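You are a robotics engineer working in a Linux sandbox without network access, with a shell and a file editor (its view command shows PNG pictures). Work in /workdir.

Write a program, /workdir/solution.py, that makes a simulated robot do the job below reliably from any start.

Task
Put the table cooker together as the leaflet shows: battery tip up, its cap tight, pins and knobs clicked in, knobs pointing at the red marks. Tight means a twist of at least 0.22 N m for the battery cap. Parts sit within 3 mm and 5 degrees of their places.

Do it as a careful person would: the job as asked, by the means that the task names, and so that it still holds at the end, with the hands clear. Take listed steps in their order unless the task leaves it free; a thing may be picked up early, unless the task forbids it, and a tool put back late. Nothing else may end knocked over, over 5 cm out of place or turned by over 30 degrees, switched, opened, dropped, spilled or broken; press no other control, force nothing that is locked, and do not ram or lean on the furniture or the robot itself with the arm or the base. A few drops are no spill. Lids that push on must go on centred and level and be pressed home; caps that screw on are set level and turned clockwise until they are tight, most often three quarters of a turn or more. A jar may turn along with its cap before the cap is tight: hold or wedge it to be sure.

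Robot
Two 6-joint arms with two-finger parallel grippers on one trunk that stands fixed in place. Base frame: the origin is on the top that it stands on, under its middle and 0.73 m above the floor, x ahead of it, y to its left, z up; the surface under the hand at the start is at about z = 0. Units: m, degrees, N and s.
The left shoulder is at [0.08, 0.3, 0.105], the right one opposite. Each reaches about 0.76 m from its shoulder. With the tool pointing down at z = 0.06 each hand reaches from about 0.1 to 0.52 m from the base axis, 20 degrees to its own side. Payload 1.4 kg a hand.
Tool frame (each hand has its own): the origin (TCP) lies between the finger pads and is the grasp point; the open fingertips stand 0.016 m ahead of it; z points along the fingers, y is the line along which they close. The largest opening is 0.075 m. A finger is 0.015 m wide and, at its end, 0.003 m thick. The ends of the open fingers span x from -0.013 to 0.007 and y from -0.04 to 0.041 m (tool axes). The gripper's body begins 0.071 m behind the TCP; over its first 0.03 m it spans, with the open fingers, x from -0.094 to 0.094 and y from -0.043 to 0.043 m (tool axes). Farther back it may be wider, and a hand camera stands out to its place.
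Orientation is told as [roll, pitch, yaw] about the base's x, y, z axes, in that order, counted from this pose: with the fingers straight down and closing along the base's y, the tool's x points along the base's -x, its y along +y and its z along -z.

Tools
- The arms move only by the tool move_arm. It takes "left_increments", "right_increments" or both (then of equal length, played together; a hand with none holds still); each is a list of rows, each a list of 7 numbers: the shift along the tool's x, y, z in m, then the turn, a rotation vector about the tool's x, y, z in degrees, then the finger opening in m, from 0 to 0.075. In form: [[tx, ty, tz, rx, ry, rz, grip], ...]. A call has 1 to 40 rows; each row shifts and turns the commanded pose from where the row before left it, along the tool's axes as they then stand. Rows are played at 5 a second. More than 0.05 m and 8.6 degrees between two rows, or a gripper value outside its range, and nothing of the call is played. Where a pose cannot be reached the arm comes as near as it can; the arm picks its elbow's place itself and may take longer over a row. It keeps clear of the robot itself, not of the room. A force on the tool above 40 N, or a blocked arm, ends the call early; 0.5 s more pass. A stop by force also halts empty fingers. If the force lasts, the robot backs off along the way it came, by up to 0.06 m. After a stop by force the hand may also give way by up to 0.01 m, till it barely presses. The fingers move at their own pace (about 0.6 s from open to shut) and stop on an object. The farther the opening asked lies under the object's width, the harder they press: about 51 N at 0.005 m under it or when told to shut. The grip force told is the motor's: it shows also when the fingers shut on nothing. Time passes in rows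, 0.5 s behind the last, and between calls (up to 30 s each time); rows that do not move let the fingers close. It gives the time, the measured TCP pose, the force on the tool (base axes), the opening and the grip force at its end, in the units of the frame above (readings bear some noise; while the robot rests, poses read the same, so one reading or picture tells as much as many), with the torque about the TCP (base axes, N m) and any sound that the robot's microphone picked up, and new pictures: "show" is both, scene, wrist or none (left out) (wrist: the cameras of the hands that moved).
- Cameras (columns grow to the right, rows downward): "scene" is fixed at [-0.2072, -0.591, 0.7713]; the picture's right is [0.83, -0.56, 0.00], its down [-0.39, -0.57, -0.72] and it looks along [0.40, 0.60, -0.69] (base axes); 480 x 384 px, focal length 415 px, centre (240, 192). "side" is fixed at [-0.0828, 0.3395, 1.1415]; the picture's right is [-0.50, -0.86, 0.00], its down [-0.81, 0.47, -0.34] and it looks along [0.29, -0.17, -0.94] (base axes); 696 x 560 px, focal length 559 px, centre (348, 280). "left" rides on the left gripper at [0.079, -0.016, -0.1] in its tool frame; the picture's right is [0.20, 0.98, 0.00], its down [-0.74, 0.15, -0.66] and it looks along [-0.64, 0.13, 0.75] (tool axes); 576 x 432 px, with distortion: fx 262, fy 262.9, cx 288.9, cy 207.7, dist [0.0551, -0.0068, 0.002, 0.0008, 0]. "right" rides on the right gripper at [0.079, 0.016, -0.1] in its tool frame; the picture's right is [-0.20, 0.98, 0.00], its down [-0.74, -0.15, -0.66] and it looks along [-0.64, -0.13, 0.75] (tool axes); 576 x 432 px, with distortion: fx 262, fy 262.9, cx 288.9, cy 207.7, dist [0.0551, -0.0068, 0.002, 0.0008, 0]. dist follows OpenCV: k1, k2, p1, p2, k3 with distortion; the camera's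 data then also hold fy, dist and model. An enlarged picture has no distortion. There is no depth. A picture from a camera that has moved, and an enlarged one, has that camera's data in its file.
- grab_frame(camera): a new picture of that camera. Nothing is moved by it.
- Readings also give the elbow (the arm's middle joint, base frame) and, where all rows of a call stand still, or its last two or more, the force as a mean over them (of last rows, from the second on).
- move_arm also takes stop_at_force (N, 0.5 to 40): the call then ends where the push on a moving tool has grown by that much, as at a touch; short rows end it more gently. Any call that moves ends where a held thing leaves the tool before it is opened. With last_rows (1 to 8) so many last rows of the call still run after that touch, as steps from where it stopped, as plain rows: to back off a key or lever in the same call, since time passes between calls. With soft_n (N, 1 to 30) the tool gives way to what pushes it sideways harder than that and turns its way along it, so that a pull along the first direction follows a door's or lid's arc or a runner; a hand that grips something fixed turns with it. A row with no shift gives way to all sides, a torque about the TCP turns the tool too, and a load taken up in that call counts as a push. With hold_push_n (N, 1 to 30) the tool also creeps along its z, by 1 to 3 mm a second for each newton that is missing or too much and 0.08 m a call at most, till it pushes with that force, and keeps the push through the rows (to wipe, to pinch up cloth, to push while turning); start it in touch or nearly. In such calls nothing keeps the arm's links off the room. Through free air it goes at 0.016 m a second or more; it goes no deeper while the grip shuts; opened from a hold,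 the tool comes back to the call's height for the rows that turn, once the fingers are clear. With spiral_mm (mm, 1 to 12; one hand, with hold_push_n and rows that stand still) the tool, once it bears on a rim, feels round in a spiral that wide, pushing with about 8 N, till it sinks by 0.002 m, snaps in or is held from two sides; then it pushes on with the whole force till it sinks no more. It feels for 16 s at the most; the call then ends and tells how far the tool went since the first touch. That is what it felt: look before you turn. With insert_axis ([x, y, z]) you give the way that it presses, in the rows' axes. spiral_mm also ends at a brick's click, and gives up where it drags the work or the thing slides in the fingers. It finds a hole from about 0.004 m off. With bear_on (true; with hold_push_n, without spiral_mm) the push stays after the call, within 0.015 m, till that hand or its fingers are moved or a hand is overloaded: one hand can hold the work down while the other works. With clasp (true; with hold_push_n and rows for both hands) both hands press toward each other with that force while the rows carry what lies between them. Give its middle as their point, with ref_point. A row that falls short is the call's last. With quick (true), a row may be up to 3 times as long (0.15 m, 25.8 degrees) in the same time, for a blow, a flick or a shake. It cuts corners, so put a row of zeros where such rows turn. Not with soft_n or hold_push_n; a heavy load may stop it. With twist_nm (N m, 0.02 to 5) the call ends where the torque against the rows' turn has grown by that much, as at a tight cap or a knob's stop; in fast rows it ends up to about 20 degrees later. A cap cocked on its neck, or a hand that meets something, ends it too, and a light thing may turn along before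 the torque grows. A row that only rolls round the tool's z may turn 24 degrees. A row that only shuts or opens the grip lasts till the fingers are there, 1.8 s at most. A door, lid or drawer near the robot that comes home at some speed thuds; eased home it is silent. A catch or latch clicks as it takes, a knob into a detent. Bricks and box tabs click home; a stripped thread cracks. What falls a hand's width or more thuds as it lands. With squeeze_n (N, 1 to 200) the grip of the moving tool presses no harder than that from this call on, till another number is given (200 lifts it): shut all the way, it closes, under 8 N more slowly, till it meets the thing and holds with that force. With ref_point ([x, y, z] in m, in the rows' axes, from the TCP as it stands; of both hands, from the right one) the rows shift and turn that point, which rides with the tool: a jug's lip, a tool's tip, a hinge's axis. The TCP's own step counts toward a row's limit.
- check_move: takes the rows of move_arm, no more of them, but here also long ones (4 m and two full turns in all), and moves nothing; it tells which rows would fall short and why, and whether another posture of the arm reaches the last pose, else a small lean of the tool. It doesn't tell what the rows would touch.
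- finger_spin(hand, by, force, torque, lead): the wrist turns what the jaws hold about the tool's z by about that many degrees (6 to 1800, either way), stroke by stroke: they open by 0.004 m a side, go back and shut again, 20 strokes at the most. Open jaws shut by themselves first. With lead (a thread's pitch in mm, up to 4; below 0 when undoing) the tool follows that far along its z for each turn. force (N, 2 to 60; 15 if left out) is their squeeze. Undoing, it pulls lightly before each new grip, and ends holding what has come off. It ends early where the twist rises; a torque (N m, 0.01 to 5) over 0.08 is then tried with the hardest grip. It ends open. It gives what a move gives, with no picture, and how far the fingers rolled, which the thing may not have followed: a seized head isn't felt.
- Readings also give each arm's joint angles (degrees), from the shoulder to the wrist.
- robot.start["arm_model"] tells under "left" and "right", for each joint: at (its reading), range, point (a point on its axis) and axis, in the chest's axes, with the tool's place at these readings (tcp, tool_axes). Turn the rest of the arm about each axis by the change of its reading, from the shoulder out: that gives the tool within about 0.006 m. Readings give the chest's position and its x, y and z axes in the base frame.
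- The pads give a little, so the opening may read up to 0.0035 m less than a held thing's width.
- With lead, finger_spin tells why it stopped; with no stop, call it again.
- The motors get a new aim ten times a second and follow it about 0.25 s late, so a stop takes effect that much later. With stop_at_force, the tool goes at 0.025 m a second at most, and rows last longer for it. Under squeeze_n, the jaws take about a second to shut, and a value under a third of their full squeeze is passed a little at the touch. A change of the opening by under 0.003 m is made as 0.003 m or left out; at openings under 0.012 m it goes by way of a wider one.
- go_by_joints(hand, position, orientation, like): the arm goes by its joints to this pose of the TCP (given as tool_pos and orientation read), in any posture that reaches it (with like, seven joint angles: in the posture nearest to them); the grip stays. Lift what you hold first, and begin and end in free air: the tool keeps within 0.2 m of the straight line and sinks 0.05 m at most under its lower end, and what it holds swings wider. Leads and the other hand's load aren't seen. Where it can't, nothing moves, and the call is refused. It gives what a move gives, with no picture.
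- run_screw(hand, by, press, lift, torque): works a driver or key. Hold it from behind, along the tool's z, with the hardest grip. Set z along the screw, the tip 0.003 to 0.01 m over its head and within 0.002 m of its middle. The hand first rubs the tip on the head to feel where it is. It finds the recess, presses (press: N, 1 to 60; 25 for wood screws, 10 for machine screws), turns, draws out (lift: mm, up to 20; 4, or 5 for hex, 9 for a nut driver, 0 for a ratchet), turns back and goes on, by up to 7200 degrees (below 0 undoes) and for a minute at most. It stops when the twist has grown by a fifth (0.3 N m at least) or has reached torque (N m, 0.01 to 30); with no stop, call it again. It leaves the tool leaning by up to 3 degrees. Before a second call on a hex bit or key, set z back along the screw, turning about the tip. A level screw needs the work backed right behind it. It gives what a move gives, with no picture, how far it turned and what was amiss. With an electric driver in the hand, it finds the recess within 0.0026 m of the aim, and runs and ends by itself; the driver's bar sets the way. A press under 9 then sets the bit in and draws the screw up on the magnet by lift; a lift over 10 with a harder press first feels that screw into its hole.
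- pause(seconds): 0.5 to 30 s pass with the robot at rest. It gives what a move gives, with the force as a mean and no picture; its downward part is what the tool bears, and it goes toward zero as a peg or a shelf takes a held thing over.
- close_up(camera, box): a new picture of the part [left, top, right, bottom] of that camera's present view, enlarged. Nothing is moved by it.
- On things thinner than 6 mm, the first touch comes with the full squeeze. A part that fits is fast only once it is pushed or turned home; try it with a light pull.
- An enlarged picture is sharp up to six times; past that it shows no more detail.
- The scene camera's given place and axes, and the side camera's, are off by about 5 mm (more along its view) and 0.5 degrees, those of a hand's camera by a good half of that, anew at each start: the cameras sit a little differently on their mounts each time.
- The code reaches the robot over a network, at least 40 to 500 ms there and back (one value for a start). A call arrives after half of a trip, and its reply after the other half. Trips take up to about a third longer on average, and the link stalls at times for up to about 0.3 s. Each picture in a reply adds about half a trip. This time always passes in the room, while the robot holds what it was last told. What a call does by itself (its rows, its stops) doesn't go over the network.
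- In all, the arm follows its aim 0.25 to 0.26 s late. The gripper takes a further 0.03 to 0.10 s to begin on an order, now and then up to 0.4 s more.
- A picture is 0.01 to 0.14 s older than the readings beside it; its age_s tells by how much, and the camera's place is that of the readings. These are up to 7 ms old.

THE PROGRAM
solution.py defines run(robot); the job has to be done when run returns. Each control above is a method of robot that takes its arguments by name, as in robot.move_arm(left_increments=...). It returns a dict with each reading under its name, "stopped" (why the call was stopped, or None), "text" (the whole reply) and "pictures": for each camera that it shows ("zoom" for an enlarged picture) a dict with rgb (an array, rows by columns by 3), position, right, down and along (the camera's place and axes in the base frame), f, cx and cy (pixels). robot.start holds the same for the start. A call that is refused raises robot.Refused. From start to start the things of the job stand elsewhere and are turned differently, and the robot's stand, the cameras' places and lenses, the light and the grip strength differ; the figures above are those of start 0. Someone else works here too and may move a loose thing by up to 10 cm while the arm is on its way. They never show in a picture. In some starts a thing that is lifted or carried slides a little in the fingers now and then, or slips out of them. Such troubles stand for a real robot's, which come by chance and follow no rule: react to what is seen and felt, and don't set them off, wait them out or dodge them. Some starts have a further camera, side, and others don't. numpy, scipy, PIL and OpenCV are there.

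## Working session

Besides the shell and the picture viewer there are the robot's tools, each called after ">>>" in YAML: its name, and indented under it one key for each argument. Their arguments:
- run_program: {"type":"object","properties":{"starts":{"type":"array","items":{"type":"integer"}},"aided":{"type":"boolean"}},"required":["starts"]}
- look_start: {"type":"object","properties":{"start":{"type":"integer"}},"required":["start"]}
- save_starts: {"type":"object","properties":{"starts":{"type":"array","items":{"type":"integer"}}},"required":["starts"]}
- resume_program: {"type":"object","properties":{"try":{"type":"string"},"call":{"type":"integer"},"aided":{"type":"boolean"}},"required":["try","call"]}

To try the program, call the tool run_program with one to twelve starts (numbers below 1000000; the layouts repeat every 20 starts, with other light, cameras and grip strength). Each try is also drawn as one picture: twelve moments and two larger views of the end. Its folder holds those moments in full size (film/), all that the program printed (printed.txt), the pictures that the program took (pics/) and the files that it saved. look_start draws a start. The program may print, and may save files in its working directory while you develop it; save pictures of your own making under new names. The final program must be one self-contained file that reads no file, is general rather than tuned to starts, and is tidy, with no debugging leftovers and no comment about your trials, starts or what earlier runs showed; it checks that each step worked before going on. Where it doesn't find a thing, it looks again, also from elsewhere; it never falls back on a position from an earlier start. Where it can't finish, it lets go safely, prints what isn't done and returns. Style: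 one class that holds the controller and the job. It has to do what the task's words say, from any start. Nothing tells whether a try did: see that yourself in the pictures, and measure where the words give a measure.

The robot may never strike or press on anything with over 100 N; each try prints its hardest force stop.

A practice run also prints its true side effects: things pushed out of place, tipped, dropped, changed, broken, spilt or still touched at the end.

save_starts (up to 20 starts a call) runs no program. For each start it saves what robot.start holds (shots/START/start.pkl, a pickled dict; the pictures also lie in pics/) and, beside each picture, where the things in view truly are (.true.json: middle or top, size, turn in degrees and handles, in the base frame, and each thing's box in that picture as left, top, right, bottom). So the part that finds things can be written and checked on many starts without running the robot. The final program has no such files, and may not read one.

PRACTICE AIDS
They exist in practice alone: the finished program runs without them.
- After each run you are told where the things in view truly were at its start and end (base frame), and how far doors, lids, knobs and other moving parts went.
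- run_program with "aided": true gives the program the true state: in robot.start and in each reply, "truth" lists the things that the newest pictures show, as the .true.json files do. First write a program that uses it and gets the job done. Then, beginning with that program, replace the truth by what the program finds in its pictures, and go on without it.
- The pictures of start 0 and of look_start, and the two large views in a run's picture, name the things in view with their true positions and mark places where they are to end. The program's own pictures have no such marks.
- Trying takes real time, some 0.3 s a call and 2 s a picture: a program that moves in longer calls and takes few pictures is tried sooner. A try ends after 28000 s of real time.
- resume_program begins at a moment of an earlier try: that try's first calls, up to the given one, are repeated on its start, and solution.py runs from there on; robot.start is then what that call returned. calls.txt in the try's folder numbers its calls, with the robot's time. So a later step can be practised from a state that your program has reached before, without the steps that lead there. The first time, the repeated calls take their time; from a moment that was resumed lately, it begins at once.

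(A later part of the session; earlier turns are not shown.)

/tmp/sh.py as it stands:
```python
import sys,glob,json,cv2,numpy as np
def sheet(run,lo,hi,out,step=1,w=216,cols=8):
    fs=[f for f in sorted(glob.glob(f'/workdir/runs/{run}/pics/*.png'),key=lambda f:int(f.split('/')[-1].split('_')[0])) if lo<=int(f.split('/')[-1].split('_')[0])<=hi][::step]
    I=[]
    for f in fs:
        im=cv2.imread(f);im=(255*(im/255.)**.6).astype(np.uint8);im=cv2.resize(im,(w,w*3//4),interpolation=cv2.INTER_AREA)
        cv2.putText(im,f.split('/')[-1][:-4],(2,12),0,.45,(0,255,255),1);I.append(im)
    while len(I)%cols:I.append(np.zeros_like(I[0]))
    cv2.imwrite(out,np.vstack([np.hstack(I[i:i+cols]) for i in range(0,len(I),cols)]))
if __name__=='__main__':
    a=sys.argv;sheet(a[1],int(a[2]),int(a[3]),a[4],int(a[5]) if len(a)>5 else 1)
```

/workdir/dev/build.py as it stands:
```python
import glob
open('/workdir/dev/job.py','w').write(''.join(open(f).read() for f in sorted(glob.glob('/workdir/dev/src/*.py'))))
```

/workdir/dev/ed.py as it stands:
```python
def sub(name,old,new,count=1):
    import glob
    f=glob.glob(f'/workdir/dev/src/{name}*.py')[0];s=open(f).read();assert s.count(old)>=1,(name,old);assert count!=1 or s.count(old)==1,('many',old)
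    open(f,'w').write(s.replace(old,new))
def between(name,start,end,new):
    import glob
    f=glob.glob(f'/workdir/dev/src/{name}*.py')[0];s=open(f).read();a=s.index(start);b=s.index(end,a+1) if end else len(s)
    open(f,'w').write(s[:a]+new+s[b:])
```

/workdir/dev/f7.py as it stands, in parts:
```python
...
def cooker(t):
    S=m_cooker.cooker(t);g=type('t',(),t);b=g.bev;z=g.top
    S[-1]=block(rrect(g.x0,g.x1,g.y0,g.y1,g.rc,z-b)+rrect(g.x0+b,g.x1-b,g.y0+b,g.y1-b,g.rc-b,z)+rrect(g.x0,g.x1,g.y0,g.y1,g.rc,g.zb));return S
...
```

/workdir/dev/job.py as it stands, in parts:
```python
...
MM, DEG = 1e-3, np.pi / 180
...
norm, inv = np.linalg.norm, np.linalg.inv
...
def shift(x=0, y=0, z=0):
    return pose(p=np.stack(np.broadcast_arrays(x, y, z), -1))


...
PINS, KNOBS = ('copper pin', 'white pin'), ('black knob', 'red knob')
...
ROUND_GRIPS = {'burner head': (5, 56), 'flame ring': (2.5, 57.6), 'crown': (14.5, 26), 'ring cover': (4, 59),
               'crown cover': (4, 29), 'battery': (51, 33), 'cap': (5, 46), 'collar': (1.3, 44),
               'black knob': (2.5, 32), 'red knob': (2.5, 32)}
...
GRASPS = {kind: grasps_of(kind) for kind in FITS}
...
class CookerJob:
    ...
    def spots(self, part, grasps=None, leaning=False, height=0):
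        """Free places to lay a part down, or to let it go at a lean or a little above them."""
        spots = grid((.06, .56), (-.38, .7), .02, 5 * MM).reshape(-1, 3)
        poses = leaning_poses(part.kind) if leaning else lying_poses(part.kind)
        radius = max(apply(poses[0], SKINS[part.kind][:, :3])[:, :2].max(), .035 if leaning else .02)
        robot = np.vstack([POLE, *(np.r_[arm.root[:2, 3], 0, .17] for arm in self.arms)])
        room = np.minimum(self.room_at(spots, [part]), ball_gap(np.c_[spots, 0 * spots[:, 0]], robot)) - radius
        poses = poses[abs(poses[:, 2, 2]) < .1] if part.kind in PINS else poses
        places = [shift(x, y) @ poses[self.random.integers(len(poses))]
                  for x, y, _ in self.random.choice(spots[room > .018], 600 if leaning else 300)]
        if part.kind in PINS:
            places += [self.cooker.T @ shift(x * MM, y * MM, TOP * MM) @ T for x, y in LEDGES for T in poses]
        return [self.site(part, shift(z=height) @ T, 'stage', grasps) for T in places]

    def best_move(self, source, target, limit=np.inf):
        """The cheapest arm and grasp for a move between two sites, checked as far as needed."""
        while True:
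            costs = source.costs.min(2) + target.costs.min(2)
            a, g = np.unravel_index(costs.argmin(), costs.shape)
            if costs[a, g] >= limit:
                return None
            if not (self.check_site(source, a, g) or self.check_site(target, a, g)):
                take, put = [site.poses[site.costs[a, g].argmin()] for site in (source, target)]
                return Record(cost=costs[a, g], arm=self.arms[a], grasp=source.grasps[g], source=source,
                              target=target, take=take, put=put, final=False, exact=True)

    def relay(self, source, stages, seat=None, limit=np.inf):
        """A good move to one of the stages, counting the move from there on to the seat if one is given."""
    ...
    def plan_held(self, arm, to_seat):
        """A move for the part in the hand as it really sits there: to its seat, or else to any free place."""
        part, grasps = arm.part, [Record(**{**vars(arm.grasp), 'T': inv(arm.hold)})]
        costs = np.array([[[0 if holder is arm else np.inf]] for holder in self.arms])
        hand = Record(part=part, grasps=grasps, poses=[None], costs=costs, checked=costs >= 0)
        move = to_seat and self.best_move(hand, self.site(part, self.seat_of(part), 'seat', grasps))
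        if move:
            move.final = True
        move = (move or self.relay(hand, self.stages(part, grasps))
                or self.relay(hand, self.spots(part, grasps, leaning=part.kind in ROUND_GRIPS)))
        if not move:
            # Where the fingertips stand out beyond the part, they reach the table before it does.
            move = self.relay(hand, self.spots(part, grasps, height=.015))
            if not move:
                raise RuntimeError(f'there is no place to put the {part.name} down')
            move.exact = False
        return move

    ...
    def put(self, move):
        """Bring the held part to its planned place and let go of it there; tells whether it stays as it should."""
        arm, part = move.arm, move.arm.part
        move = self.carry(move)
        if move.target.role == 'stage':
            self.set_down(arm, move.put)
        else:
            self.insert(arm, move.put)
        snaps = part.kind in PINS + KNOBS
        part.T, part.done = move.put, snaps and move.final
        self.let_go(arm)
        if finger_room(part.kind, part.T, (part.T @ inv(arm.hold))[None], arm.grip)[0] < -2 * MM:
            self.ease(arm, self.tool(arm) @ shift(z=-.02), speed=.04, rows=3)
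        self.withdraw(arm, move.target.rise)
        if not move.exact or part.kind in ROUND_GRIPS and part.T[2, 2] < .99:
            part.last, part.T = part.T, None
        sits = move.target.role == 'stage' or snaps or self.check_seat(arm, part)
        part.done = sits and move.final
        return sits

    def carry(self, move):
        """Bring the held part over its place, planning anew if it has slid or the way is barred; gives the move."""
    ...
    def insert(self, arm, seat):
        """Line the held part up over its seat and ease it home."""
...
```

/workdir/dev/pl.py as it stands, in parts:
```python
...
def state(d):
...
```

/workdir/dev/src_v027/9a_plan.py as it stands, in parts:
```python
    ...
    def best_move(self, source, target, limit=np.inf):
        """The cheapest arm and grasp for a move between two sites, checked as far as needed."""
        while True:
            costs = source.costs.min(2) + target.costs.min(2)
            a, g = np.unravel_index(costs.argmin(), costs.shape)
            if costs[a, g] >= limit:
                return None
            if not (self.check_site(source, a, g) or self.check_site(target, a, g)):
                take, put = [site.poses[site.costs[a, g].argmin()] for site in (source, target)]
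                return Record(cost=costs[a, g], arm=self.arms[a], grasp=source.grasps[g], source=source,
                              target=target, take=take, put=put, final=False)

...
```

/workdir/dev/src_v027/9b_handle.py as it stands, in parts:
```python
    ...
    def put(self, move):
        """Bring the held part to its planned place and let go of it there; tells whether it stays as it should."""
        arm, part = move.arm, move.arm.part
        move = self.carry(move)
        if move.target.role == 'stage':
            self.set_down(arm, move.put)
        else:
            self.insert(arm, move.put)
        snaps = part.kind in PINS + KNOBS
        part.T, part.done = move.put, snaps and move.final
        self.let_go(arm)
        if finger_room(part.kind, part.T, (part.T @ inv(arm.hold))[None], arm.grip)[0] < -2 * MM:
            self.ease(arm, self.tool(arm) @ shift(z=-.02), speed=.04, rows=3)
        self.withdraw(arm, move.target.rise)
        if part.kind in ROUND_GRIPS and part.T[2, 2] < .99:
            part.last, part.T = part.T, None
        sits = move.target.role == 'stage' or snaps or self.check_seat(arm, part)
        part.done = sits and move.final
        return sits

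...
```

```bash
cd /workdir/dev; cat > t19.py <<'EOF'
import sys,os,glob;sys.path.insert(0,'/workdir/dev');os.chdir('/tmp')
from pl import *
import job as J
j=state('/workdir/runs/025_start151')
p=j.parts[2];a=j.left;j.daring=0
g=max(J.GRASPS[p.kind],key=lambda g:g.width);print(g.width,g.release)
a.part,a.grasp=p,g
for deep in eval(sys.argv[1]):
    a.hold=J.shift(z=-deep*J.MM)@J.inv(g.T);t=time.time()
    try:
        m=j.plan_held(a,False);print(deep,m.exact,m.put[:3,3].round(3),m.target.rise,round(time.time()-t),flush=True)
    except RuntimeError as e: print(deep,e,round(time.time()-t))
EOF
timeout 50 python t19.py "[0,5]" & timeout 50 python t19.py "[10,14]"; wait; grep -n -m12 "grip 0.036\|0.036" ../runs/027_start181/log.txt | cut -c1-200
```

```text
0.0348 0.0418
0 True [0.08 0.07 0.01] 0.04 0
5 False [0.2  0.49 0.02] 0.034 11
0.0348 0.0418
10 False [0.11 0.11 0.02] 0.034 11
14 False [0.2  0.5  0.02] 0.034 11
```

```bash
cd /workdir/runs; awk '/CHECKPOINT/{n++} n==8' 027_start181/log.txt | tail -22 | cut -c1-170; grep -n "def opening" -A3 ../dev/job.py; cd ../dev; cp job.py job_v031.py; cp job.py ../solution.py
```

```text
 503     < sight_seat [254.7 253.6 93.3 yaw -141.6 tilt 1.1] cpu 1.3
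 504     settle x1 [-1.  -0.1  0.  -0.2  0.3 -0.2] sag [ 0.02 -0.06 -0.25 -0.03 -0.15  0.04]
 505     settle x1 [-0.5  0.7  1.2  0.2  0.2 -0.1] sag [ 0.02 -0.09 -0.36 -0.03 -0.2   0.09]
 506     match crown cover v506 merit 0.71 score 0.82
 506     load change [-0.  -0.   0.1 -0.1 -0.1 -0. ] vs plan (tool) [-0.2  0.1 -0.9] opening 27.3
 506     > sight_seat left [256.0 252.3 93.0 yaw -141.6 tilt 0.0] crown cover 
 507     < sight_seat [254.8 253.2 93.0 yaw -141.6 tilt 0.7] cpu 1.3
 508     settle x1 [ 0.2 -0.3  0.  -0.  -0.   0.1] sag [ 0.01 -0.08 -0.38  0.03 -0.19 -0.  ]
 508     > feed left [254.8 253.2 93.0 yaw -141.6 tilt 0.7] 0.006 0.003 
 509      lower 3.5 -> 4.7 [-0.7  0.4  4.6 -0.1  0.1  0.1] F [0.0, 0.7, -1.3]
 510      lower 0.0 -> 0.9 [-0.8  0.9  0.9  0.1  0.1 -0. ] F [-1.0, 0.6, -2.0]
 511      lower -3.5 -> 0.0 [-1.5  0.8 -0.   0.4  0.3  0.1] F [0.9, -0.8, 1.6]
 511     < feed 7.94e-06 cpu 0.0
 513    grip 36.0 36.3 0.1
 514    > check_seat left crown cover[256.0 252.3 93.0 yaw -141.6 tilt 0.0] 
 514     > sight_seat left [256.0 252.3 93.0 yaw -141.6 tilt 0.0] crown cover 
 515     < sight_seat [254.7 252.9 92.7 yaw -141.6 tilt 0.6] cpu 1.2
 516     SEATED crown cover v516 score 0.84 [-0.4 -0.6  0.2  0.1 -0.3 -0. ]
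 516    < check_seat True cpu 1.5
 516   < put True cpu 4.6
 516  < advance None cpu 6.7
 516 < fit_part None cpu 9.9
1267:    def opening(self, arm):
1268-        return self.reply[arm.side + '_opening']
1269-
1270-    def other(self, arm):
```

>>> run_program:
  starts: [312,315,318,331]

```text
start 312: the program ran to its end; ended at 2616 s after 1108 calls; force stops 0; side effects: none; picture: runs/031_start312/film.png
truly, at the start (base frame, m): table cooker middle [0.288, 0.116, 0.044], turned -90.0 degrees; drip pan middle [0.289, -0.123, 0.009], turned -89.0 degrees; burner head middle [0.33, 0.517, 0.01], turned 168.0 degrees; inner flame crown middle [0.151, -0.206, 0.011], turned 87.0 degrees; brass flame ring middle [0.184, 0.49, 0.006], turned 136.0 degrees; flame ring cover middle [0.38, 0.404, 0.006], turned 180.0 degrees; crown cover middle [0.393, -0.397, 0.007], turned 110.0 degrees; wind guard middle [0.463, -0.125, 0.011], turned -90.0 degrees; pot rest middle [0.485, 0.316, 0.032], turned -90.0 degrees; pot rest middle [0.447, 0.316, 0.032], turned -90.0 degrees; pot rest middle [0.409, 0.316, 0.032], turned -90.0 degrees; pot rest middle [0.371, 0.316, 0.032], turned -90.0 degrees; battery middle [0.584, -0.293, 0.031], turned -142.0 degrees; knob collar middle [0.105, -0.059, 0.004], turned 21.0 degrees; knob collar middle [0.37, -0.251, 0.004], turned -113.0 degrees; spark plug middle [0.222, 0.334, 0.006], turned 35.0 degrees
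truly, at the end (base frame, m): table cooker middle [0.288, 0.116, 0.044], turned -90.0 degrees; drip pan middle [0.277, 0.159, 0.065], turned -140.0 degrees; burner head middle [0.277, 0.158, 0.071], turned -13.0 degrees; inner flame crown middle [0.277, 0.158, 0.088], turned -102.0 degrees; brass flame ring middle [0.276, 0.158, 0.083], turned -70.0 degrees; flame ring cover middle [0.276, 0.158, 0.09], turned 160.0 degrees; crown cover middle [0.276, 0.158, 0.1], turned -21.0 degrees; wind guard middle [0.276, 0.159, 0.069], turned -180.0 degrees; pot rest middle [0.24, 0.123, 0.092], turned 45.0 degrees; pot rest middle [0.312, 0.196, 0.092], turned -136.0 degrees; pot rest middle [0.24, 0.195, 0.092], turned -45.0 degrees; pot rest middle [0.312, 0.123, 0.092], turned 135.0 degrees; battery middle [0.342, 0.021, 0.044], turned -112.0 degrees; knob collar middle [0.215, 0.021, 0.06], turned -40.0 degrees; knob collar middle [0.273, 0.02, 0.06], turned -53.0 degrees; spark plug middle [0.251, 0.132, 0.08], turned -150.0 degrees
A setback with the flame ring: the left arm was held up: stopped in row 26 (left hand): the held thing left the tool; the commanded pose is now the measured one.
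A setback with the wind guard: the wind guard is not in the hand as it should be.
The cap is tight after 2.06 turns.
The cooker is put together.

start 315: the program ran to its end; ended at 1314 s after 509 calls; force stops 0; side effects: none; picture: runs/031_start315/film.png
truly, at the start (base frame, m): table cooker middle [0.346, 0.136, 0.044], turned -91.0 degrees; drip pan middle [0.205, -0.121, 0.009], turned -70.0 degrees; burner head middle [0.505, 0.509, 0.01], turned -140.0 degrees; inner flame crown middle [0.512, -0.259, 0.011], turned 124.0 degrees; brass flame ring middle [0.348, 0.425, 0.006], turned -90.0 degrees; flame ring cover middle [0.378, 0.507, 0.006], turned 63.0 degrees; crown cover middle [0.459, -0.279, 0.007], turned 40.0 degrees; wind guard middle [0.527, -0.127, 0.011], turned -91.0 degrees; pot rest middle [0.393, 0.343, 0.032], turned -92.0 degrees; pot rest middle [0.355, 0.344, 0.032], turned -92.0 degrees; pot rest middle [0.317, 0.346, 0.032], turned -92.0 degrees; pot rest middle [0.279, 0.347, 0.032], turned -92.0 degrees; battery middle [0.486, -0.363, 0.031], turned -147.0 degrees; knob collar middle [0.159, -0.264, 0.004], turned -168.0 degrees; knob collar middle [0.255, -0.387, 0.004], turned -83.0 degrees; spark plug middle [0.232, 0.533, 0.006], turned 0.0 degrees
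truly, at the end (base frame, m): table cooker middle [0.346, 0.136, 0.044], turned -91.0 degrees; drip pan middle [0.335, 0.178, 0.065], turned -104.0 degrees; burner head middle [0.505, 0.509, 0.01], turned -140.0 degrees; inner flame crown middle [0.512, -0.259, 0.011], turned 124.0 degrees; brass flame ring middle [0.348, 0.425, 0.006], turned -90.0 degrees; flame ring cover middle [0.378, 0.507, 0.006], turned 63.0 degrees; crown cover middle [0.459, -0.279, 0.007], turned 40.0 degrees; wind guard middle [0.527, -0.127, 0.011], turned -91.0 degrees; pot rest middle [0.393, 0.343, 0.032], turned -92.0 degrees; pot rest middle [0.355, 0.344, 0.032], turned -92.0 degrees; pot rest middle [0.317, 0.346, 0.032], turned -92.0 degrees; pot rest middle [0.279, 0.347, 0.032], turned -92.0 degrees; battery middle [0.486, -0.363, 0.031], turned -147.0 degrees; knob collar middle [0.159, -0.264, 0.004], turned -168.0 degrees; knob collar middle [0.255, -0.387, 0.004], turned -83.0 degrees; spark plug middle [0.415, 0.248, 0.061], turned -111.0 degrees
Stopped: the white pin is nowhere to be seen.
Not done: white pin, burner head, flame ring, crown, ring cover, crown cover, wind guard, pot rest, pot rest, pot rest, pot rest, battery, cap, collar, collar, black knob, red knob.

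start 318: the program ran to its end; ended at 2132 s after 1004 calls; force stops 0; side effects: none; picture: runs/031_start318/film.png
truly, at the start (base frame, m): table cooker middle [0.344, 0.126, 0.044], turned -96.0 degrees; drip pan middle [0.306, -0.137, 0.009], turned -92.0 degrees; burner head middle [0.241, 0.5, 0.01], turned -117.0 degrees; inner flame crown middle [0.59, -0.296, 0.011], turned -33.0 degrees; brass flame ring middle [0.25, 0.413, 0.006], turned -84.0 degrees; flame ring cover middle [0.473, 0.489, 0.006], turned 122.0 degrees; crown cover middle [0.359, -0.377, 0.007], turned 143.0 degrees; wind guard middle [0.573, -0.147, 0.011], turned -2.0 degrees; pot rest middle [0.486, 0.339, 0.032], turned -88.0 degrees; pot rest middle [0.448, 0.338, 0.032], turned -88.0 degrees; pot rest middle [0.41, 0.337, 0.032], turned -88.0 degrees; pot rest middle [0.372, 0.336, 0.032], turned -88.0 degrees; battery middle [0.528, -0.361, 0.031], turned -103.0 degrees; knob collar middle [0.14, -0.061, 0.004], turned -177.0 degrees; knob collar middle [0.163, -0.294, 0.004], turned -109.0 degrees; spark plug middle [0.332, 0.489, 0.006], turned -82.0 degrees
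truly, at the end (base frame, m): table cooker middle [0.344, 0.126, 0.044], turned -96.0 degrees; drip pan middle [0.337, 0.168, 0.065], turned -76.0 degrees; burner head middle [0.337, 0.169, 0.071], turned -4.0 degrees; inner flame crown middle [0.338, 0.169, 0.088], turned 153.0 degrees; brass flame ring middle [0.337, 0.169, 0.083], turned -90.0 degrees; flame ring cover middle [0.338, 0.169, 0.09], turned 106.0 degrees; crown cover middle [0.338, 0.169, 0.1], turned -3.0 degrees; wind guard middle [0.336, 0.169, 0.069], turned -6.0 degrees; pot rest middle [0.296, 0.137, 0.092], turned 38.0 degrees; pot rest middle [0.375, 0.2, 0.092], turned -141.0 degrees; pot rest middle [0.368, 0.129, 0.092], turned 129.0 degrees; pot rest middle [0.304, 0.208, 0.092], turned -51.0 degrees; knob collar middle [0.261, 0.04, 0.06], turned 7.0 degrees; knob collar middle [0.319, 0.033, 0.06], turned -5.0 degrees; spark plug middle [0.309, 0.146, 0.08], turned -156.0 degrees; flame sensor middle [0.315, 0.197, 0.081], turned 16.0 degrees
The cap is tight after 2.08 turns.
The cooker is put together.

start 331: the program ran to its end; ended at 2463 s after 1066 calls; force stops 0; side effects: none; picture: runs/031_start331/film.png
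truly, at the start (base frame, m): table cooker middle [0.329, 0.13, 0.044], turned -85.0 degrees; drip pan middle [0.251, -0.131, 0.009], turned -91.0 degrees; burner head middle [0.294, 0.486, 0.01], turned 173.0 degrees; inner flame crown middle [0.299, -0.405, 0.011], turned 111.0 degrees; brass flame ring middle [0.378, 0.512, 0.006], turned -93.0 degrees; flame ring cover middle [0.388, 0.414, 0.006], turned 122.0 degrees; crown cover middle [0.461, -0.273, 0.007], turned 44.0 degrees; wind guard middle [0.503, -0.134, 0.011], turned 77.0 degrees; pot rest middle [0.453, 0.329, 0.032], turned -90.0 degrees; pot rest middle [0.415, 0.329, 0.032], turned -90.0 degrees; pot rest middle [0.377, 0.329, 0.032], turned -90.0 degrees; pot rest middle [0.339, 0.329, 0.032], turned -90.0 degrees; battery middle [0.434, -0.365, 0.031], turned -17.0 degrees; knob collar middle [0.115, -0.176, 0.004], turned -28.0 degrees; knob collar middle [0.276, -0.322, 0.004], turned 163.0 degrees; spark plug middle [0.496, 0.18, 0.006], turned -150.0 degrees
truly, at the end (base frame, m): table cooker middle [0.329, 0.13, 0.044], turned -85.0 degrees; drip pan middle [0.315, 0.17, 0.065], turned -88.0 degrees; burner head middle [0.315, 0.171, 0.071], turned 98.0 degrees; inner flame crown middle [0.314, 0.17, 0.088], turned -102.0 degrees; brass flame ring middle [0.314, 0.171, 0.083], turned 92.0 degrees; flame ring cover middle [0.314, 0.171, 0.09], turned 108.0 degrees; crown cover middle [0.315, 0.17, 0.1], turned 169.0 degrees; wind guard middle [0.316, 0.17, 0.069], turned 95.0 degrees; pot rest middle [0.283, 0.131, 0.092], turned 50.0 degrees; pot rest middle [0.349, 0.21, 0.092], turned -129.0 degrees; pot rest middle [0.355, 0.138, 0.092], turned 141.0 degrees; pot rest middle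 [0.277, 0.202, 0.092], turned -39.0 degrees; battery middle [0.393, 0.04, 0.044], turned 97.0 degrees; knob collar middle [0.264, 0.029, 0.06], turned 127.0 degrees; knob collar middle [0.322, 0.034, 0.06], turned -111.0 degrees; spark plug middle [0.291, 0.143, 0.08], turned 150.0 degrees
A setback with the copper pin: the copper pin does not go in.
The cap is tight after 2.07 turns.
The cooker is put together.
```

```bash
cd /workdir; for d in runs/031_start3*; do echo $d $(stat -c %y $d/printed.txt | cut -c12-19); done; python /tmp/sh.py 031_start315 255 440 /tmp/a.png; grep -n "def find_again" -B2 -A46 dev/job.py; grep -n "LEDGES" dev/job.py
```

```text
runs/031_start312 23:03:31
runs/031_start315 22:30:27
runs/031_start318 22:56:01
runs/031_start331 23:00:13
1904-    # ------------------------------------------------------------ finding a lost part
1905-
1906:    def find_again(self, part):
1907-        """Look for a part that is not where it was, first round its last place, then farther and farther off."""
1908-        last = (self.cooker.T if part.last is None else part.last)[:3, 3]
1909-        self.headroom, self.hints = HIGH_HEADROOM, []
1910-        for radius, count in ((0, 2), (.06, 4), (.11, 8), (.4, 25)):
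1911-            for point in last + radius * turn(2, np.linspace(0, 2 * np.pi, 6)[:5 if radius else 2])[:, :3, 0]:
1912-                if part.T is None and (not radius or self.over_cooker(point, .02)):
1913-                    self.search_round(part, point)
1914-            self.search(np.exp(-norm((CELLS - last)[..., :2], axis=2) / (.06 + radius)) + 1e-3, [part], count)
1915-        self.headroom = HEADROOM
1916-        if part.T is None:
1917-            raise LookupError(f'the {part.name} is nowhere to be seen')
1918-
1919-    def over_cooker(self, point, margin):
1920-        return distance(SHAPES['cooker'], apply(inv(self.cooker.T), np.r_[point[:2], TOP * MM][None]))[0] < margin
1921-
1922-    def search_round(self, part, point):
1923-        """Look for a lost part round a point, whether it is in a seat or has fallen."""
1924-        kind, spot = part.kind, np.r_[point[:2], .08 if self.over_cooker(point, .02) else .02]
1925-        cloud = spot + grid((-.05, .051), (-.05, .051), .02).reshape(-1, 3) * (1.8 if kind in BIG else 1)
1926-        if not (arm := self.look_at(cloud)):
1927-            return
1928-        view = self.picture(arm, np.vstack([cloud + side * size_of(kind) / 2 for side in (*np.eye(3), *-np.eye(3))]))
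1929-        if seats := [T for T in self.seats_for(part) if norm((T[:3, 3] - spot)[:2]) < .06]:
1930-            self.consider(part, self.match(view, kind, seats, .012, self.scenery(arm), spread(5, 4), True), .58)
1931-        if part.T is None:
1932-            self.consider(part, self.match_fallen(view, kind, spot, .07 + .3 * size_of(kind)), .68)
1933-
1934-    def seats_for(self, part):
1935-        return [site.T for site in self.stages(part)] if part.kind == 'pot rest' else [self.seat_of(part)]
1936-
1937-    def consider(self, part, found, good):
1938-        """Take a fit for a lost part if it is a good one, or a fair one with which an earlier view agrees."""
1939-        if found.merit > .5:
1940-            place = apply(found.T, middle_of(part.kind))
1941-            agreed = any(norm(place - hint) < .012 and then is not self.reply for hint, then in self.hints)
1942-            if found.merit > good or agreed:
1943-                seats = (T for T in self.seats_for(part) if not apart(part.kind, T, found.T, .012, 7 * DEG))
1944-                part.T = next(seats, laid_down(part.kind, found.T))
1945-            self.hints.append((place, self.reply))
1946-
1947-    def search_patches(self, view, part):
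1948-        """Take a closer look at the unknown patches of a lost part's colour."""
1949-        size, colour = size_of(part.kind), COLOURS.index(LOOKS.get(part.kind, ['dark'])[0])
1950-        for blob in blobs(view, self.open_table(view) & (colours(view) == colour)):
1951-            if (part.T is None and .4 * size < blob.length < 1.5 * size + .03 and blob.width > 4 * MM
1952-                    and on_chart(self.clutter, blob.centre[None])[0] > 0):
378:LEDGES = [(-76, -96), (-35, -105), (30, -105), (76, -92), (-33, -155), (30, -153), (-77, 70), (77, 70)]
2085:            places += [self.cooker.T @ shift(x * MM, y * MM, TOP * MM) @ T for x, y in LEDGES for T in poses]
```

View /tmp/a.png

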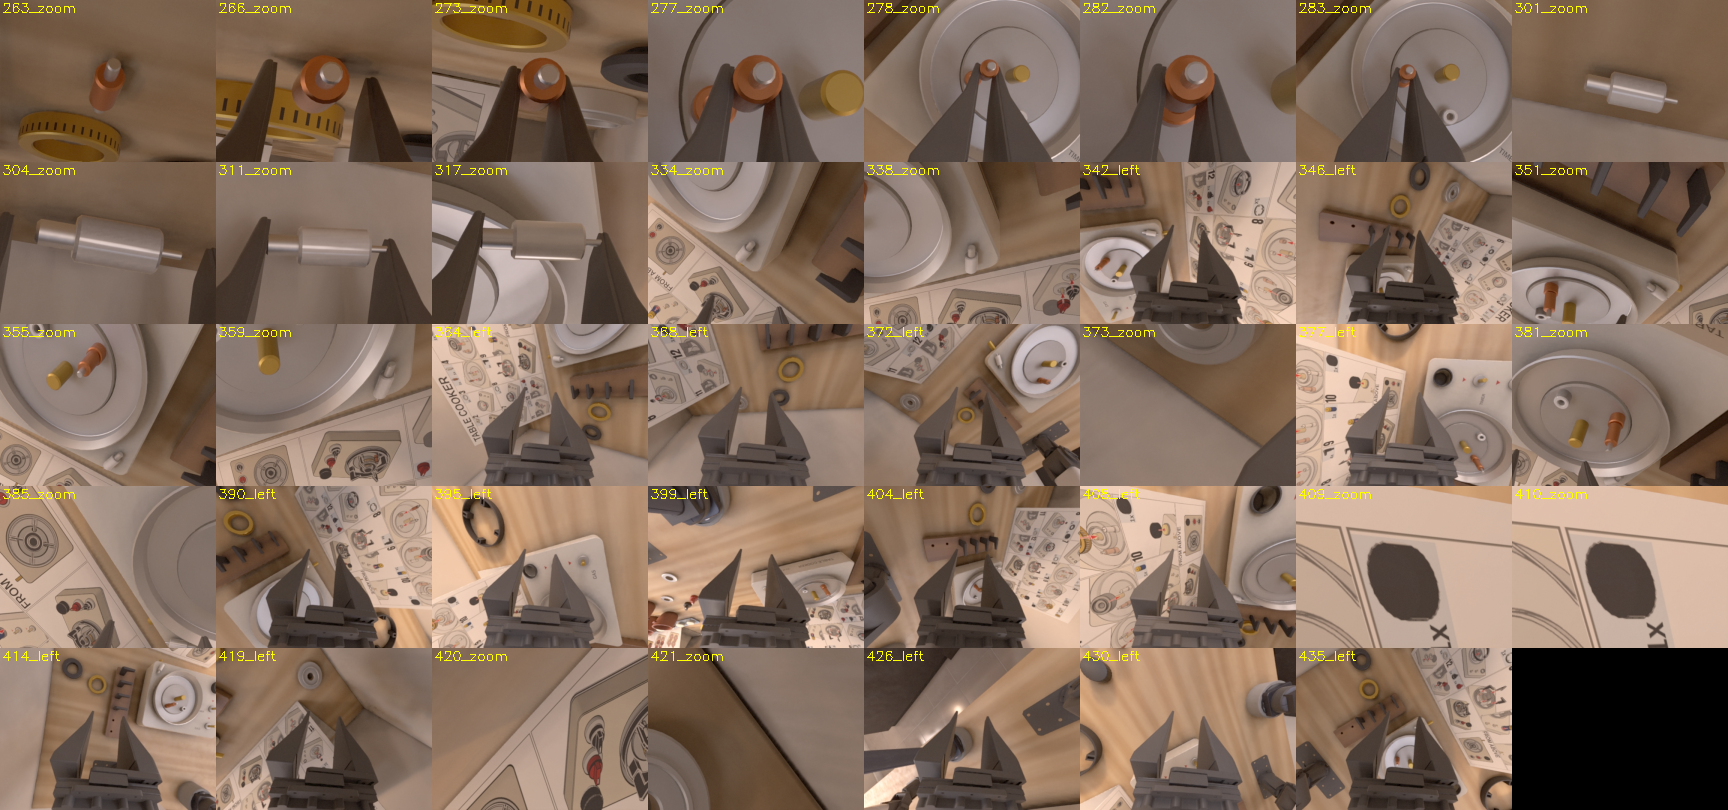

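View /workdir/runs/031_start318/film.png

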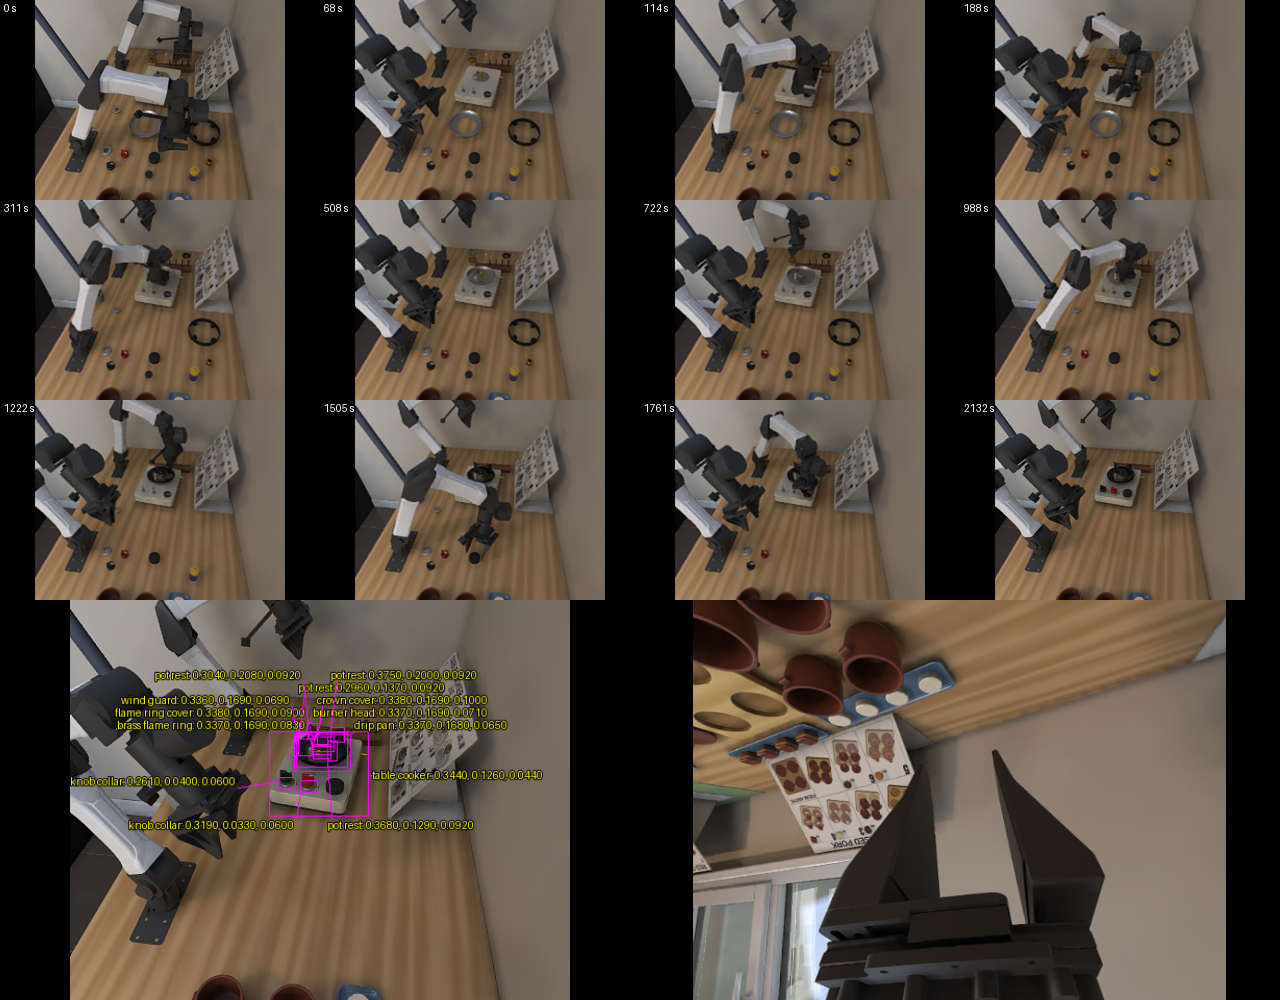

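```bash
cd /workdir/dev; sed -n 309,336p ../runs/031_start315/calls.txt | tr '\n' ';'; echo; python - <<'EOF'
from ed import *
sub('9a', "target=target, take=take, put=put, final=False, exact=True)", "target=target, take=take, put=put, final=False)")
sub('9a', '''        if part.kind in PINS:
            places += [self.cooker.T''', '''        if part.kind in PINS and not height:
            places += [self.cooker.T''')
sub('9a', '''            move = self.relay(hand, self.spots(part, grasps, height=.015))
''', '''            height = 15 * MM
            move = self.relay(hand, self.spots(part, grasps, height=height))
''')
sub('9a', '''            move.exact = False
''', '''            move.put, move.target.rise = shift(z=-height) @ move.put, move.target.rise + height
''')
sub('9b', "        if not move.exact or part.kind in ROUND_GRIPS and part.T[2, 2] < .99:", "        if part.kind in ROUND_GRIPS and part.T[2, 2] < .99:")
EOF
python build.py; python lint.py; diff job_v031.py job.py; cat dev_run.py; cat cfg.json
```

```text
309 773.7 s go_by_joints;310 774.2 s check_move;311 779.1 s move_arm;312 779.6 s close_up;313 787.2 s go_by_joints;314 787.7 s check_move;315 791.9 s move_arm;316 792.3 s close_up;317 800.5 s go_by_joints;318 801.0 s check_move;319 806.9 s move_arm;320 807.4 s grab_frame;321 809.6 s go_by_joints;322 810.0 s check_move;323 813.6 s move_arm;324 814.1 s grab_frame;325 816.4 s go_by_joints;326 816.9 s check_move;327 821.3 s move_arm;328 821.8 s grab_frame;329 822.9 s close_up;330 825.1 s go_by_joints;331 825.6 s check_move;332 829.7 s move_arm;333 830.2 s grab_frame;334 832.2 s go_by_joints;335 832.7 s check_move;336 838.1 s move_arm;
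2713 lines
2084c2084
<         if part.kind in PINS:
---
>         if part.kind in PINS and not height:
2098c2098
<                               target=target, take=take, put=put, final=False, exact=True)
---
>                               target=target, take=take, put=put, final=False)
2222c2222,2223
<             move = self.relay(hand, self.spots(part, grasps, height=.015))
---
>             height = 15 * MM
>             move = self.relay(hand, self.spots(part, grasps, height=height))
2225c2226
<             move.exact = False
---
>             move.put, move.target.rise = shift(z=-height) @ move.put, move.target.rise + height
2415c2416
<         if not move.exact or part.kind in ROUND_GRIPS and part.T[2, 2] < .99:
---
>         if part.kind in ROUND_GRIPS and part.T[2, 2] < .99:
from debug import *
import glob,json
class Quit(Exception): pass
class D(Debug):
    FITS=False
    TRACE=('fit_part','pick','put','approach','sight_part','sight_seat','insert','feed','coax','press','tighten','check_seat','set_down','search','recover','advance','touch_up','clear_hands','search_round','look_at','screw')
    def solve_calibration(s,seen):
        r=super().solve_calibration(seen);s.log('CAL',P(s.cooker.T),'rms',np.sqrt((r*r).mean()).round(2),'max',abs(r).max().round(1))
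    def match(s,view,kind,guesses,*a,**k):
        f=super().match(view,kind,guesses,*a,**k);who=sys._getframe(1).f_code.co_name
        if who=='sight_seated': s.log(f'SEATED {kind} v{view.n} score {f.score:.2f}',(offset(guesses[0],f.T)*UN).round(1))
        elif s.clutter is not None: s.log(f'match {kind} v{view.n} merit {f.merit:.2f} score {f.score:.2f}')
        return f
    def match_fallen(s,view,kind,*a):
        t=time.process_time();f=super().match_fallen(view,kind,*a);s.log(f'match fallen {kind} v{view.n} merit {f.merit:.2f} score {f.score:.2f}',P(f.T),f'cpu {time.process_time()-t:.0f}');return f
    def traced(s,name,f):
        return super().traced(name,f) if name not in('pick','put','approach','tighten','screw') else (lambda *m:super(D,s).traced(name,lambda:f(*m))())
    def plan(s,part,*a):
        t=time.process_time();m=super().plan(part,*a)
        if not m: return None
        s.log('PLAN',m.source.part.name,s.daring or '', f"{m.arm.side} final={m.final} c{m.cost:.1f} t{np.arccos(-m.grasp.T[2,2])/DEG*np.sign(-m.grasp.T[2,0]):.0f} {P(m.take)} -> {P(m.put)}",f'cpu {time.process_time()-t:.0f}');return m
    DROP=()
    def fit_part(s,part):
        s.to_drop=part.kind in s.DROP;super().fit_part(part)
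    def move(s,arm,aims,**k):
        if arm.part and getattr(s,'to_drop',0) and sys._getframe(1).f_code.co_name=='make_way':
            s.to_drop=False;n=int(min(len(aims)-4,36)*np.random.default_rng().uniform(.1,.9))+1;aims=np.array(aims[:n+4]);R=s.rows(arm,aims)
            for r in R[n:]: r[6]=float(min(arm.grasp.release+.004,OPEN))
            s.call('move_arm',**{arm.side+'_increments':R});arm.aim=aims[-1];s.log('PLAN dropped it',P(s.tool(arm)@arm.hold));s.set_grip(arm,0);raise RuntimeError('dropped on purpose')
        super().move(arm,aims,**k)
    def topple(s,p,lean):
        import job
        keep=job.lean_cost,job.leaning_poses
        for goal in (90,180)[:lean//90]:
            h,sp=np.radians(list(product(range(0,360,15),range(0,360,30) if p.kind in KNOBS else [0]))).T
            job.lean_cost=lambda k,T:abs(np.arccos(np.clip(T[2,2],-1,1))/DEG-goal)/3
            job.leaning_poses=lambda k:on_table(k,np.vstack([turn(2,h)@turn(1,(goal-d)*DEG)@turn(2,sp)@pose(p=-middle_of(k)) for d in (0,15)]))
            s.daring=2.5*MM;so=s.site(p,p.T,'source',righting_grasps(p.kind));m=s.relay(so,s.spots(p,so.grasps,True));job.lean_cost,job.leaning_poses=keep
            s.log('PLAN topple',p.name,m and f'{m.arm.side} c{m.cost:.1f} {P(m.put)}')
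            try: m and s.pick(m) and s.put(m)
            except RuntimeError as e: s.log('PLAN topple failed',e);s.recover()
            if p.T is None and goal<lean: s.find_again(p)
    def wall(s,p,tilts):
        for t in tilts:
            try:
                if p.T is None: s.find_again(p)
                G=[by_wall(p.kind,R,t) for R in HALF_TURNS];s.daring=0;so=s.site(p,p.T,'source',G);m=s.relay(so,s.spots(p,G)[:60])
                s.log('PLAN wall',p.name,t,m and f'{m.arm.side} c{m.cost:.1f} w{m.grasp.width*1e3:.1f} {P(m.take)} {P(m.put)}')
                m and s.pick(m) and s.put(m)
            except RuntimeError as e: s.log('PLAN wall failed',e);s.recover()
    def let_go(s,arm):
        s.placed=arm.part;super().let_go(arm)
    def put(s,move):
        r=super().put(move);p=s.placed
        if p.done and p.kind in KNOBS+PINS:
            with suppress(RuntimeError): s.sight_seated(move.arm,p)
        return r
    def hemmed_in(s,*a):
        n=s.n;r=super().hemmed_in(*a)
        if s.n>n: s.log('PLAN hemmed',s.n-n,r)
        return r
    def plan_held(s,*a):
        m=super().plan_held(*a);s.log('PLAN held',f'final={m.final} c{m.cost:.1f} {P(m.put)}');return m
    def plan_turning(s,*a):
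        m=super().plan_turning(*a);s.log('PLAN turn',f'{m.arm.side} stroke {len(m.arc)//4*10} t{np.arccos(-m.grasp.T[2,2])/DEG*np.sign(-m.grasp.T[2,0]):.0f}');return m
    def sweep(s,arm,tools,*a,**k):
        T=s.tool(arm);r=super().sweep(arm,tools,*a,**k)
        if k: s.log('STROKE',r,f'turned {-yaw_of(s.tool(arm)@inv(T))/DEG:.1f}','T',s.reply[arm.side+'_torque'],'F',s.reply[arm.side+'_contact_force'],'q',arm.reading/DEG)
        return r
    def realign(s,arm):
        q=arm.reading;super().realign(arm);d=abs(arm.reading-q).max()/DEG
        if d>1.5: s.log('REALIGN',(arm.reading-q)/DEG)
    def settle(s,arm,target,*a):
        n=s.n;e=super().settle(arm,target,*a);s.log(f'settle x{s.n-n}',(e*UN).round(1),'sag',arm.sag/DEG);return e
    def lower(s,arm,place,h,**k):
        r=super().lower(arm,place,h,**k);s.log(f'lower {h*1e3:.1f} -> {r*1e3:.1f}',(offset(place,s.tool(arm)@arm.hold)*UN).round(1),'F',s.reply[arm.side+'_contact_force']);return r
    def sight_load(s,arm):
        h=arm.hold;r=super().sight_load(arm);G=inv(arm.grasp.T)
        s.log('load change',(offset(h,arm.hold)*UN).round(1),'vs plan (tool)',((arm.hold-G)[:3,3]*1e3).round(1),'opening',round(s.opening(arm)*1e3,1));return r
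    def set_grip(s,arm,o):
        super().set_grip(arm,o);s.log('grip',round(o*1e3,1),round(s.opening(arm)*1e3,1),s.reply[arm.side+'_gripper_force'])
    def relax(s,arm):
        if sys._getframe(1).f_code.co_name=='press': s.log('pressed F',s.reply[arm.side+'_contact_force'],'lead',(arm.aim-arm.reading)/DEG)
        super().relax(arm)
    def call(s,control,**k):
        if time.time()-s.t0>s.limit: raise Quit('real time limit')
        try: r=CookerJob.call(s,control,**k)
        except RuntimeError as e: s.log('STOPPED refused',e);raise
        s.n+=1
        if r.get('stopped'): s.log('STOPPED',r['stopped'])
        extra={a:b for a,b in r.items() if not a.startswith(('left_','right_','chest','pictures','text','truth','clock','stopped','left j','right j','taken','stops so','head pan')) and 'times;' not in a}
        if extra and control!='check_move': s.log('EXTRA',extra)
        if control=='move_arm' and 'out of reach' in r['text']: s.log('OORTEXT',r['text'][:600].replace('\n',' '))
        if control=='check_move' and 'short' in r['text']: s.log('CHECKMOVE',r['text'][:250].replace('\n',' '))
        return r
def run(robot):
    cfg=json.load(open('/workdir/dev/cfg.json'));start=int(os.getcwd().split('start')[1].split('_')[0]);cfg={**cfg,**cfg.get(str(start),{})};D.limit=cfg.get('limit',1e9);D.DROP=cfg.get('drop',())
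    import job
    if cfg.get('t0'): job.GRASPS['cap']=job.GRASPS['cap'][:1]
    if cfg.get('thread'): job.CAP_THREAD=cfg['thread']
    if cfg.get('from'):
        j=load(glob.glob(f'/workdir/runs/{cfg["from"][0]}*start{start}')[0]+f'/ck_{cfg["from"][1]}.pkl',D,robot);j.reply=dict(j.reply,**robot.start);j.__dict__.setdefault('cap_turns',0)
    else: j=D(robot)
    try:
        if not cfg.get('from'): j.prepare();j.survey();j.checkpoint('survey')
        for p in j.things(): j.log('FOUND',short(p))
        for e in cfg.get('exp',[]):
            import exper;getattr(exper,e)(j)
        for i in cfg.get('only',range(19)):
            try:
                if str(i) in cfg.get('topple',{}): j.topple(j.parts[i],cfg['topple'][str(i)])
                if str(i) in cfg.get('wall',{}): j.wall(j.parts[i],cfg['wall'][str(i)]);continue
                D.DROP=[j.parts[i].kind]*(i in cfg.get('drop',()))
                if not j.finished(j.parts[i]): j.fit_part(j.parts[i]);j.checkpoint(f'{i:02d}')
            except (RuntimeError,LookupError) as e:
                print(e)
                if not cfg.get('go_on'): break
            except Quit: raise
            except Exception: j.log(traceback.format_exc());print(traceback.format_exc()[-200:]);break
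        j.clear_hands()
    except Exception: j.log(traceback.format_exc());print(traceback.format_exc()[-200:])
    print('not done:',[i for i,p in enumerate(j.parts) if not j.finished(p) and i in cfg.get('only',range(19))],f'real {time.time()-j.t0:.0f}');j.flush()
{"limit":1300,"go_on":1,"only":[13,14],
"242":{"t0":1},"262":{"t0":1},"282":{},"245":{"thread":2.4},"247":{"thread":2.4},"251":{"thread":2.4},
"200":{"only":[6,4],"wall":{"4":[0,30]}},
"241":{"only":[6,15,4],"wall":{"6":[15,30,42],"15":[0,15],"4":[15,42]}},
"243":{"only":[15,6,4],"wall":{"6":[0,-12,30],"15":[30,42,-12],"4":[-12]}},
"246":{"only":[4,16,6],"wall":{"6":[42,15],"16":[15,30,0],"4":[30,0]}},
"253":{"only":[6,15,4],"wall":{"6":[30,0,15],"15":[42,15],"4":[15,30]}},
"265":{"only":[15,16]}}
```

```bash
cd /workdir/dev; sed -n 280,306p ../runs/031_start315/calls.txt | tr '\n' ';'; echo; cp job.py job_v032.py; python - <<'EOF'
s=open('dev_run.py').read()
s=s.replace("    def let_go(s,arm):\n","""    def carry(s,move):
        kind=move.arm.part.kind
        if kind in PINS and kind not in s.__dict__.setdefault('forced',[]):
            s.forced.append(kind);s.forcing=True
            try: move=s.plan_held(move.arm,False)
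            finally: s.forcing=False
            print('forced raised place',kind,move.put[:3,3].round(3),round(move.target.rise,3))
        return super().carry(move)
    def stages(s,*a,**k): return [] if getattr(s,'forcing',0) else super().stages(*a,**k)
    def spots(s,*a,**k): return [] if getattr(s,'forcing',0) and not k.get('height') else super().spots(*a,**k)
    def let_go(s,arm):
""",1)
open('dev_run.py','w').write(s)
EOF
echo '{"limit":1080,"go_on":1,"only":[2]}' > cfg.json; python -c "import dev_run" && printf "import sys;sys.path.insert(0,'/workdir/dev')\nfrom dev_run import run\n" > ../solution.py; timeout 25 python t19.py "[5]" 2>&1 | tail -1
```

```text
280 698.7 s move_arm;281 701.0 s move_arm;282 703.7 s move_arm;283 706.0 s move_arm;284 708.4 s move_arm;285 710.7 s move_arm;286 712.1 s move_arm;287 713.4 s move_arm;288 716.2 s move_arm;289 717.5 s go_by_joints;290 718.1 s check_move;291 725.7 s move_arm;292 726.2 s close_up;293 733.4 s go_by_joints;294 734.0 s check_move;295 738.3 s move_arm;296 738.8 s close_up;297 746.2 s go_by_joints;298 746.6 s check_move;299 752.0 s move_arm;300 752.5 s grab_frame;301 754.7 s go_by_joints;302 755.1 s check_move;303 759.3 s move_arm;304 759.8 s grab_frame;305 761.9 s go_by_joints;306 762.4 s check_move;
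AttributeError: 'types.SimpleNamespace' object has no attribute 'exact'
```

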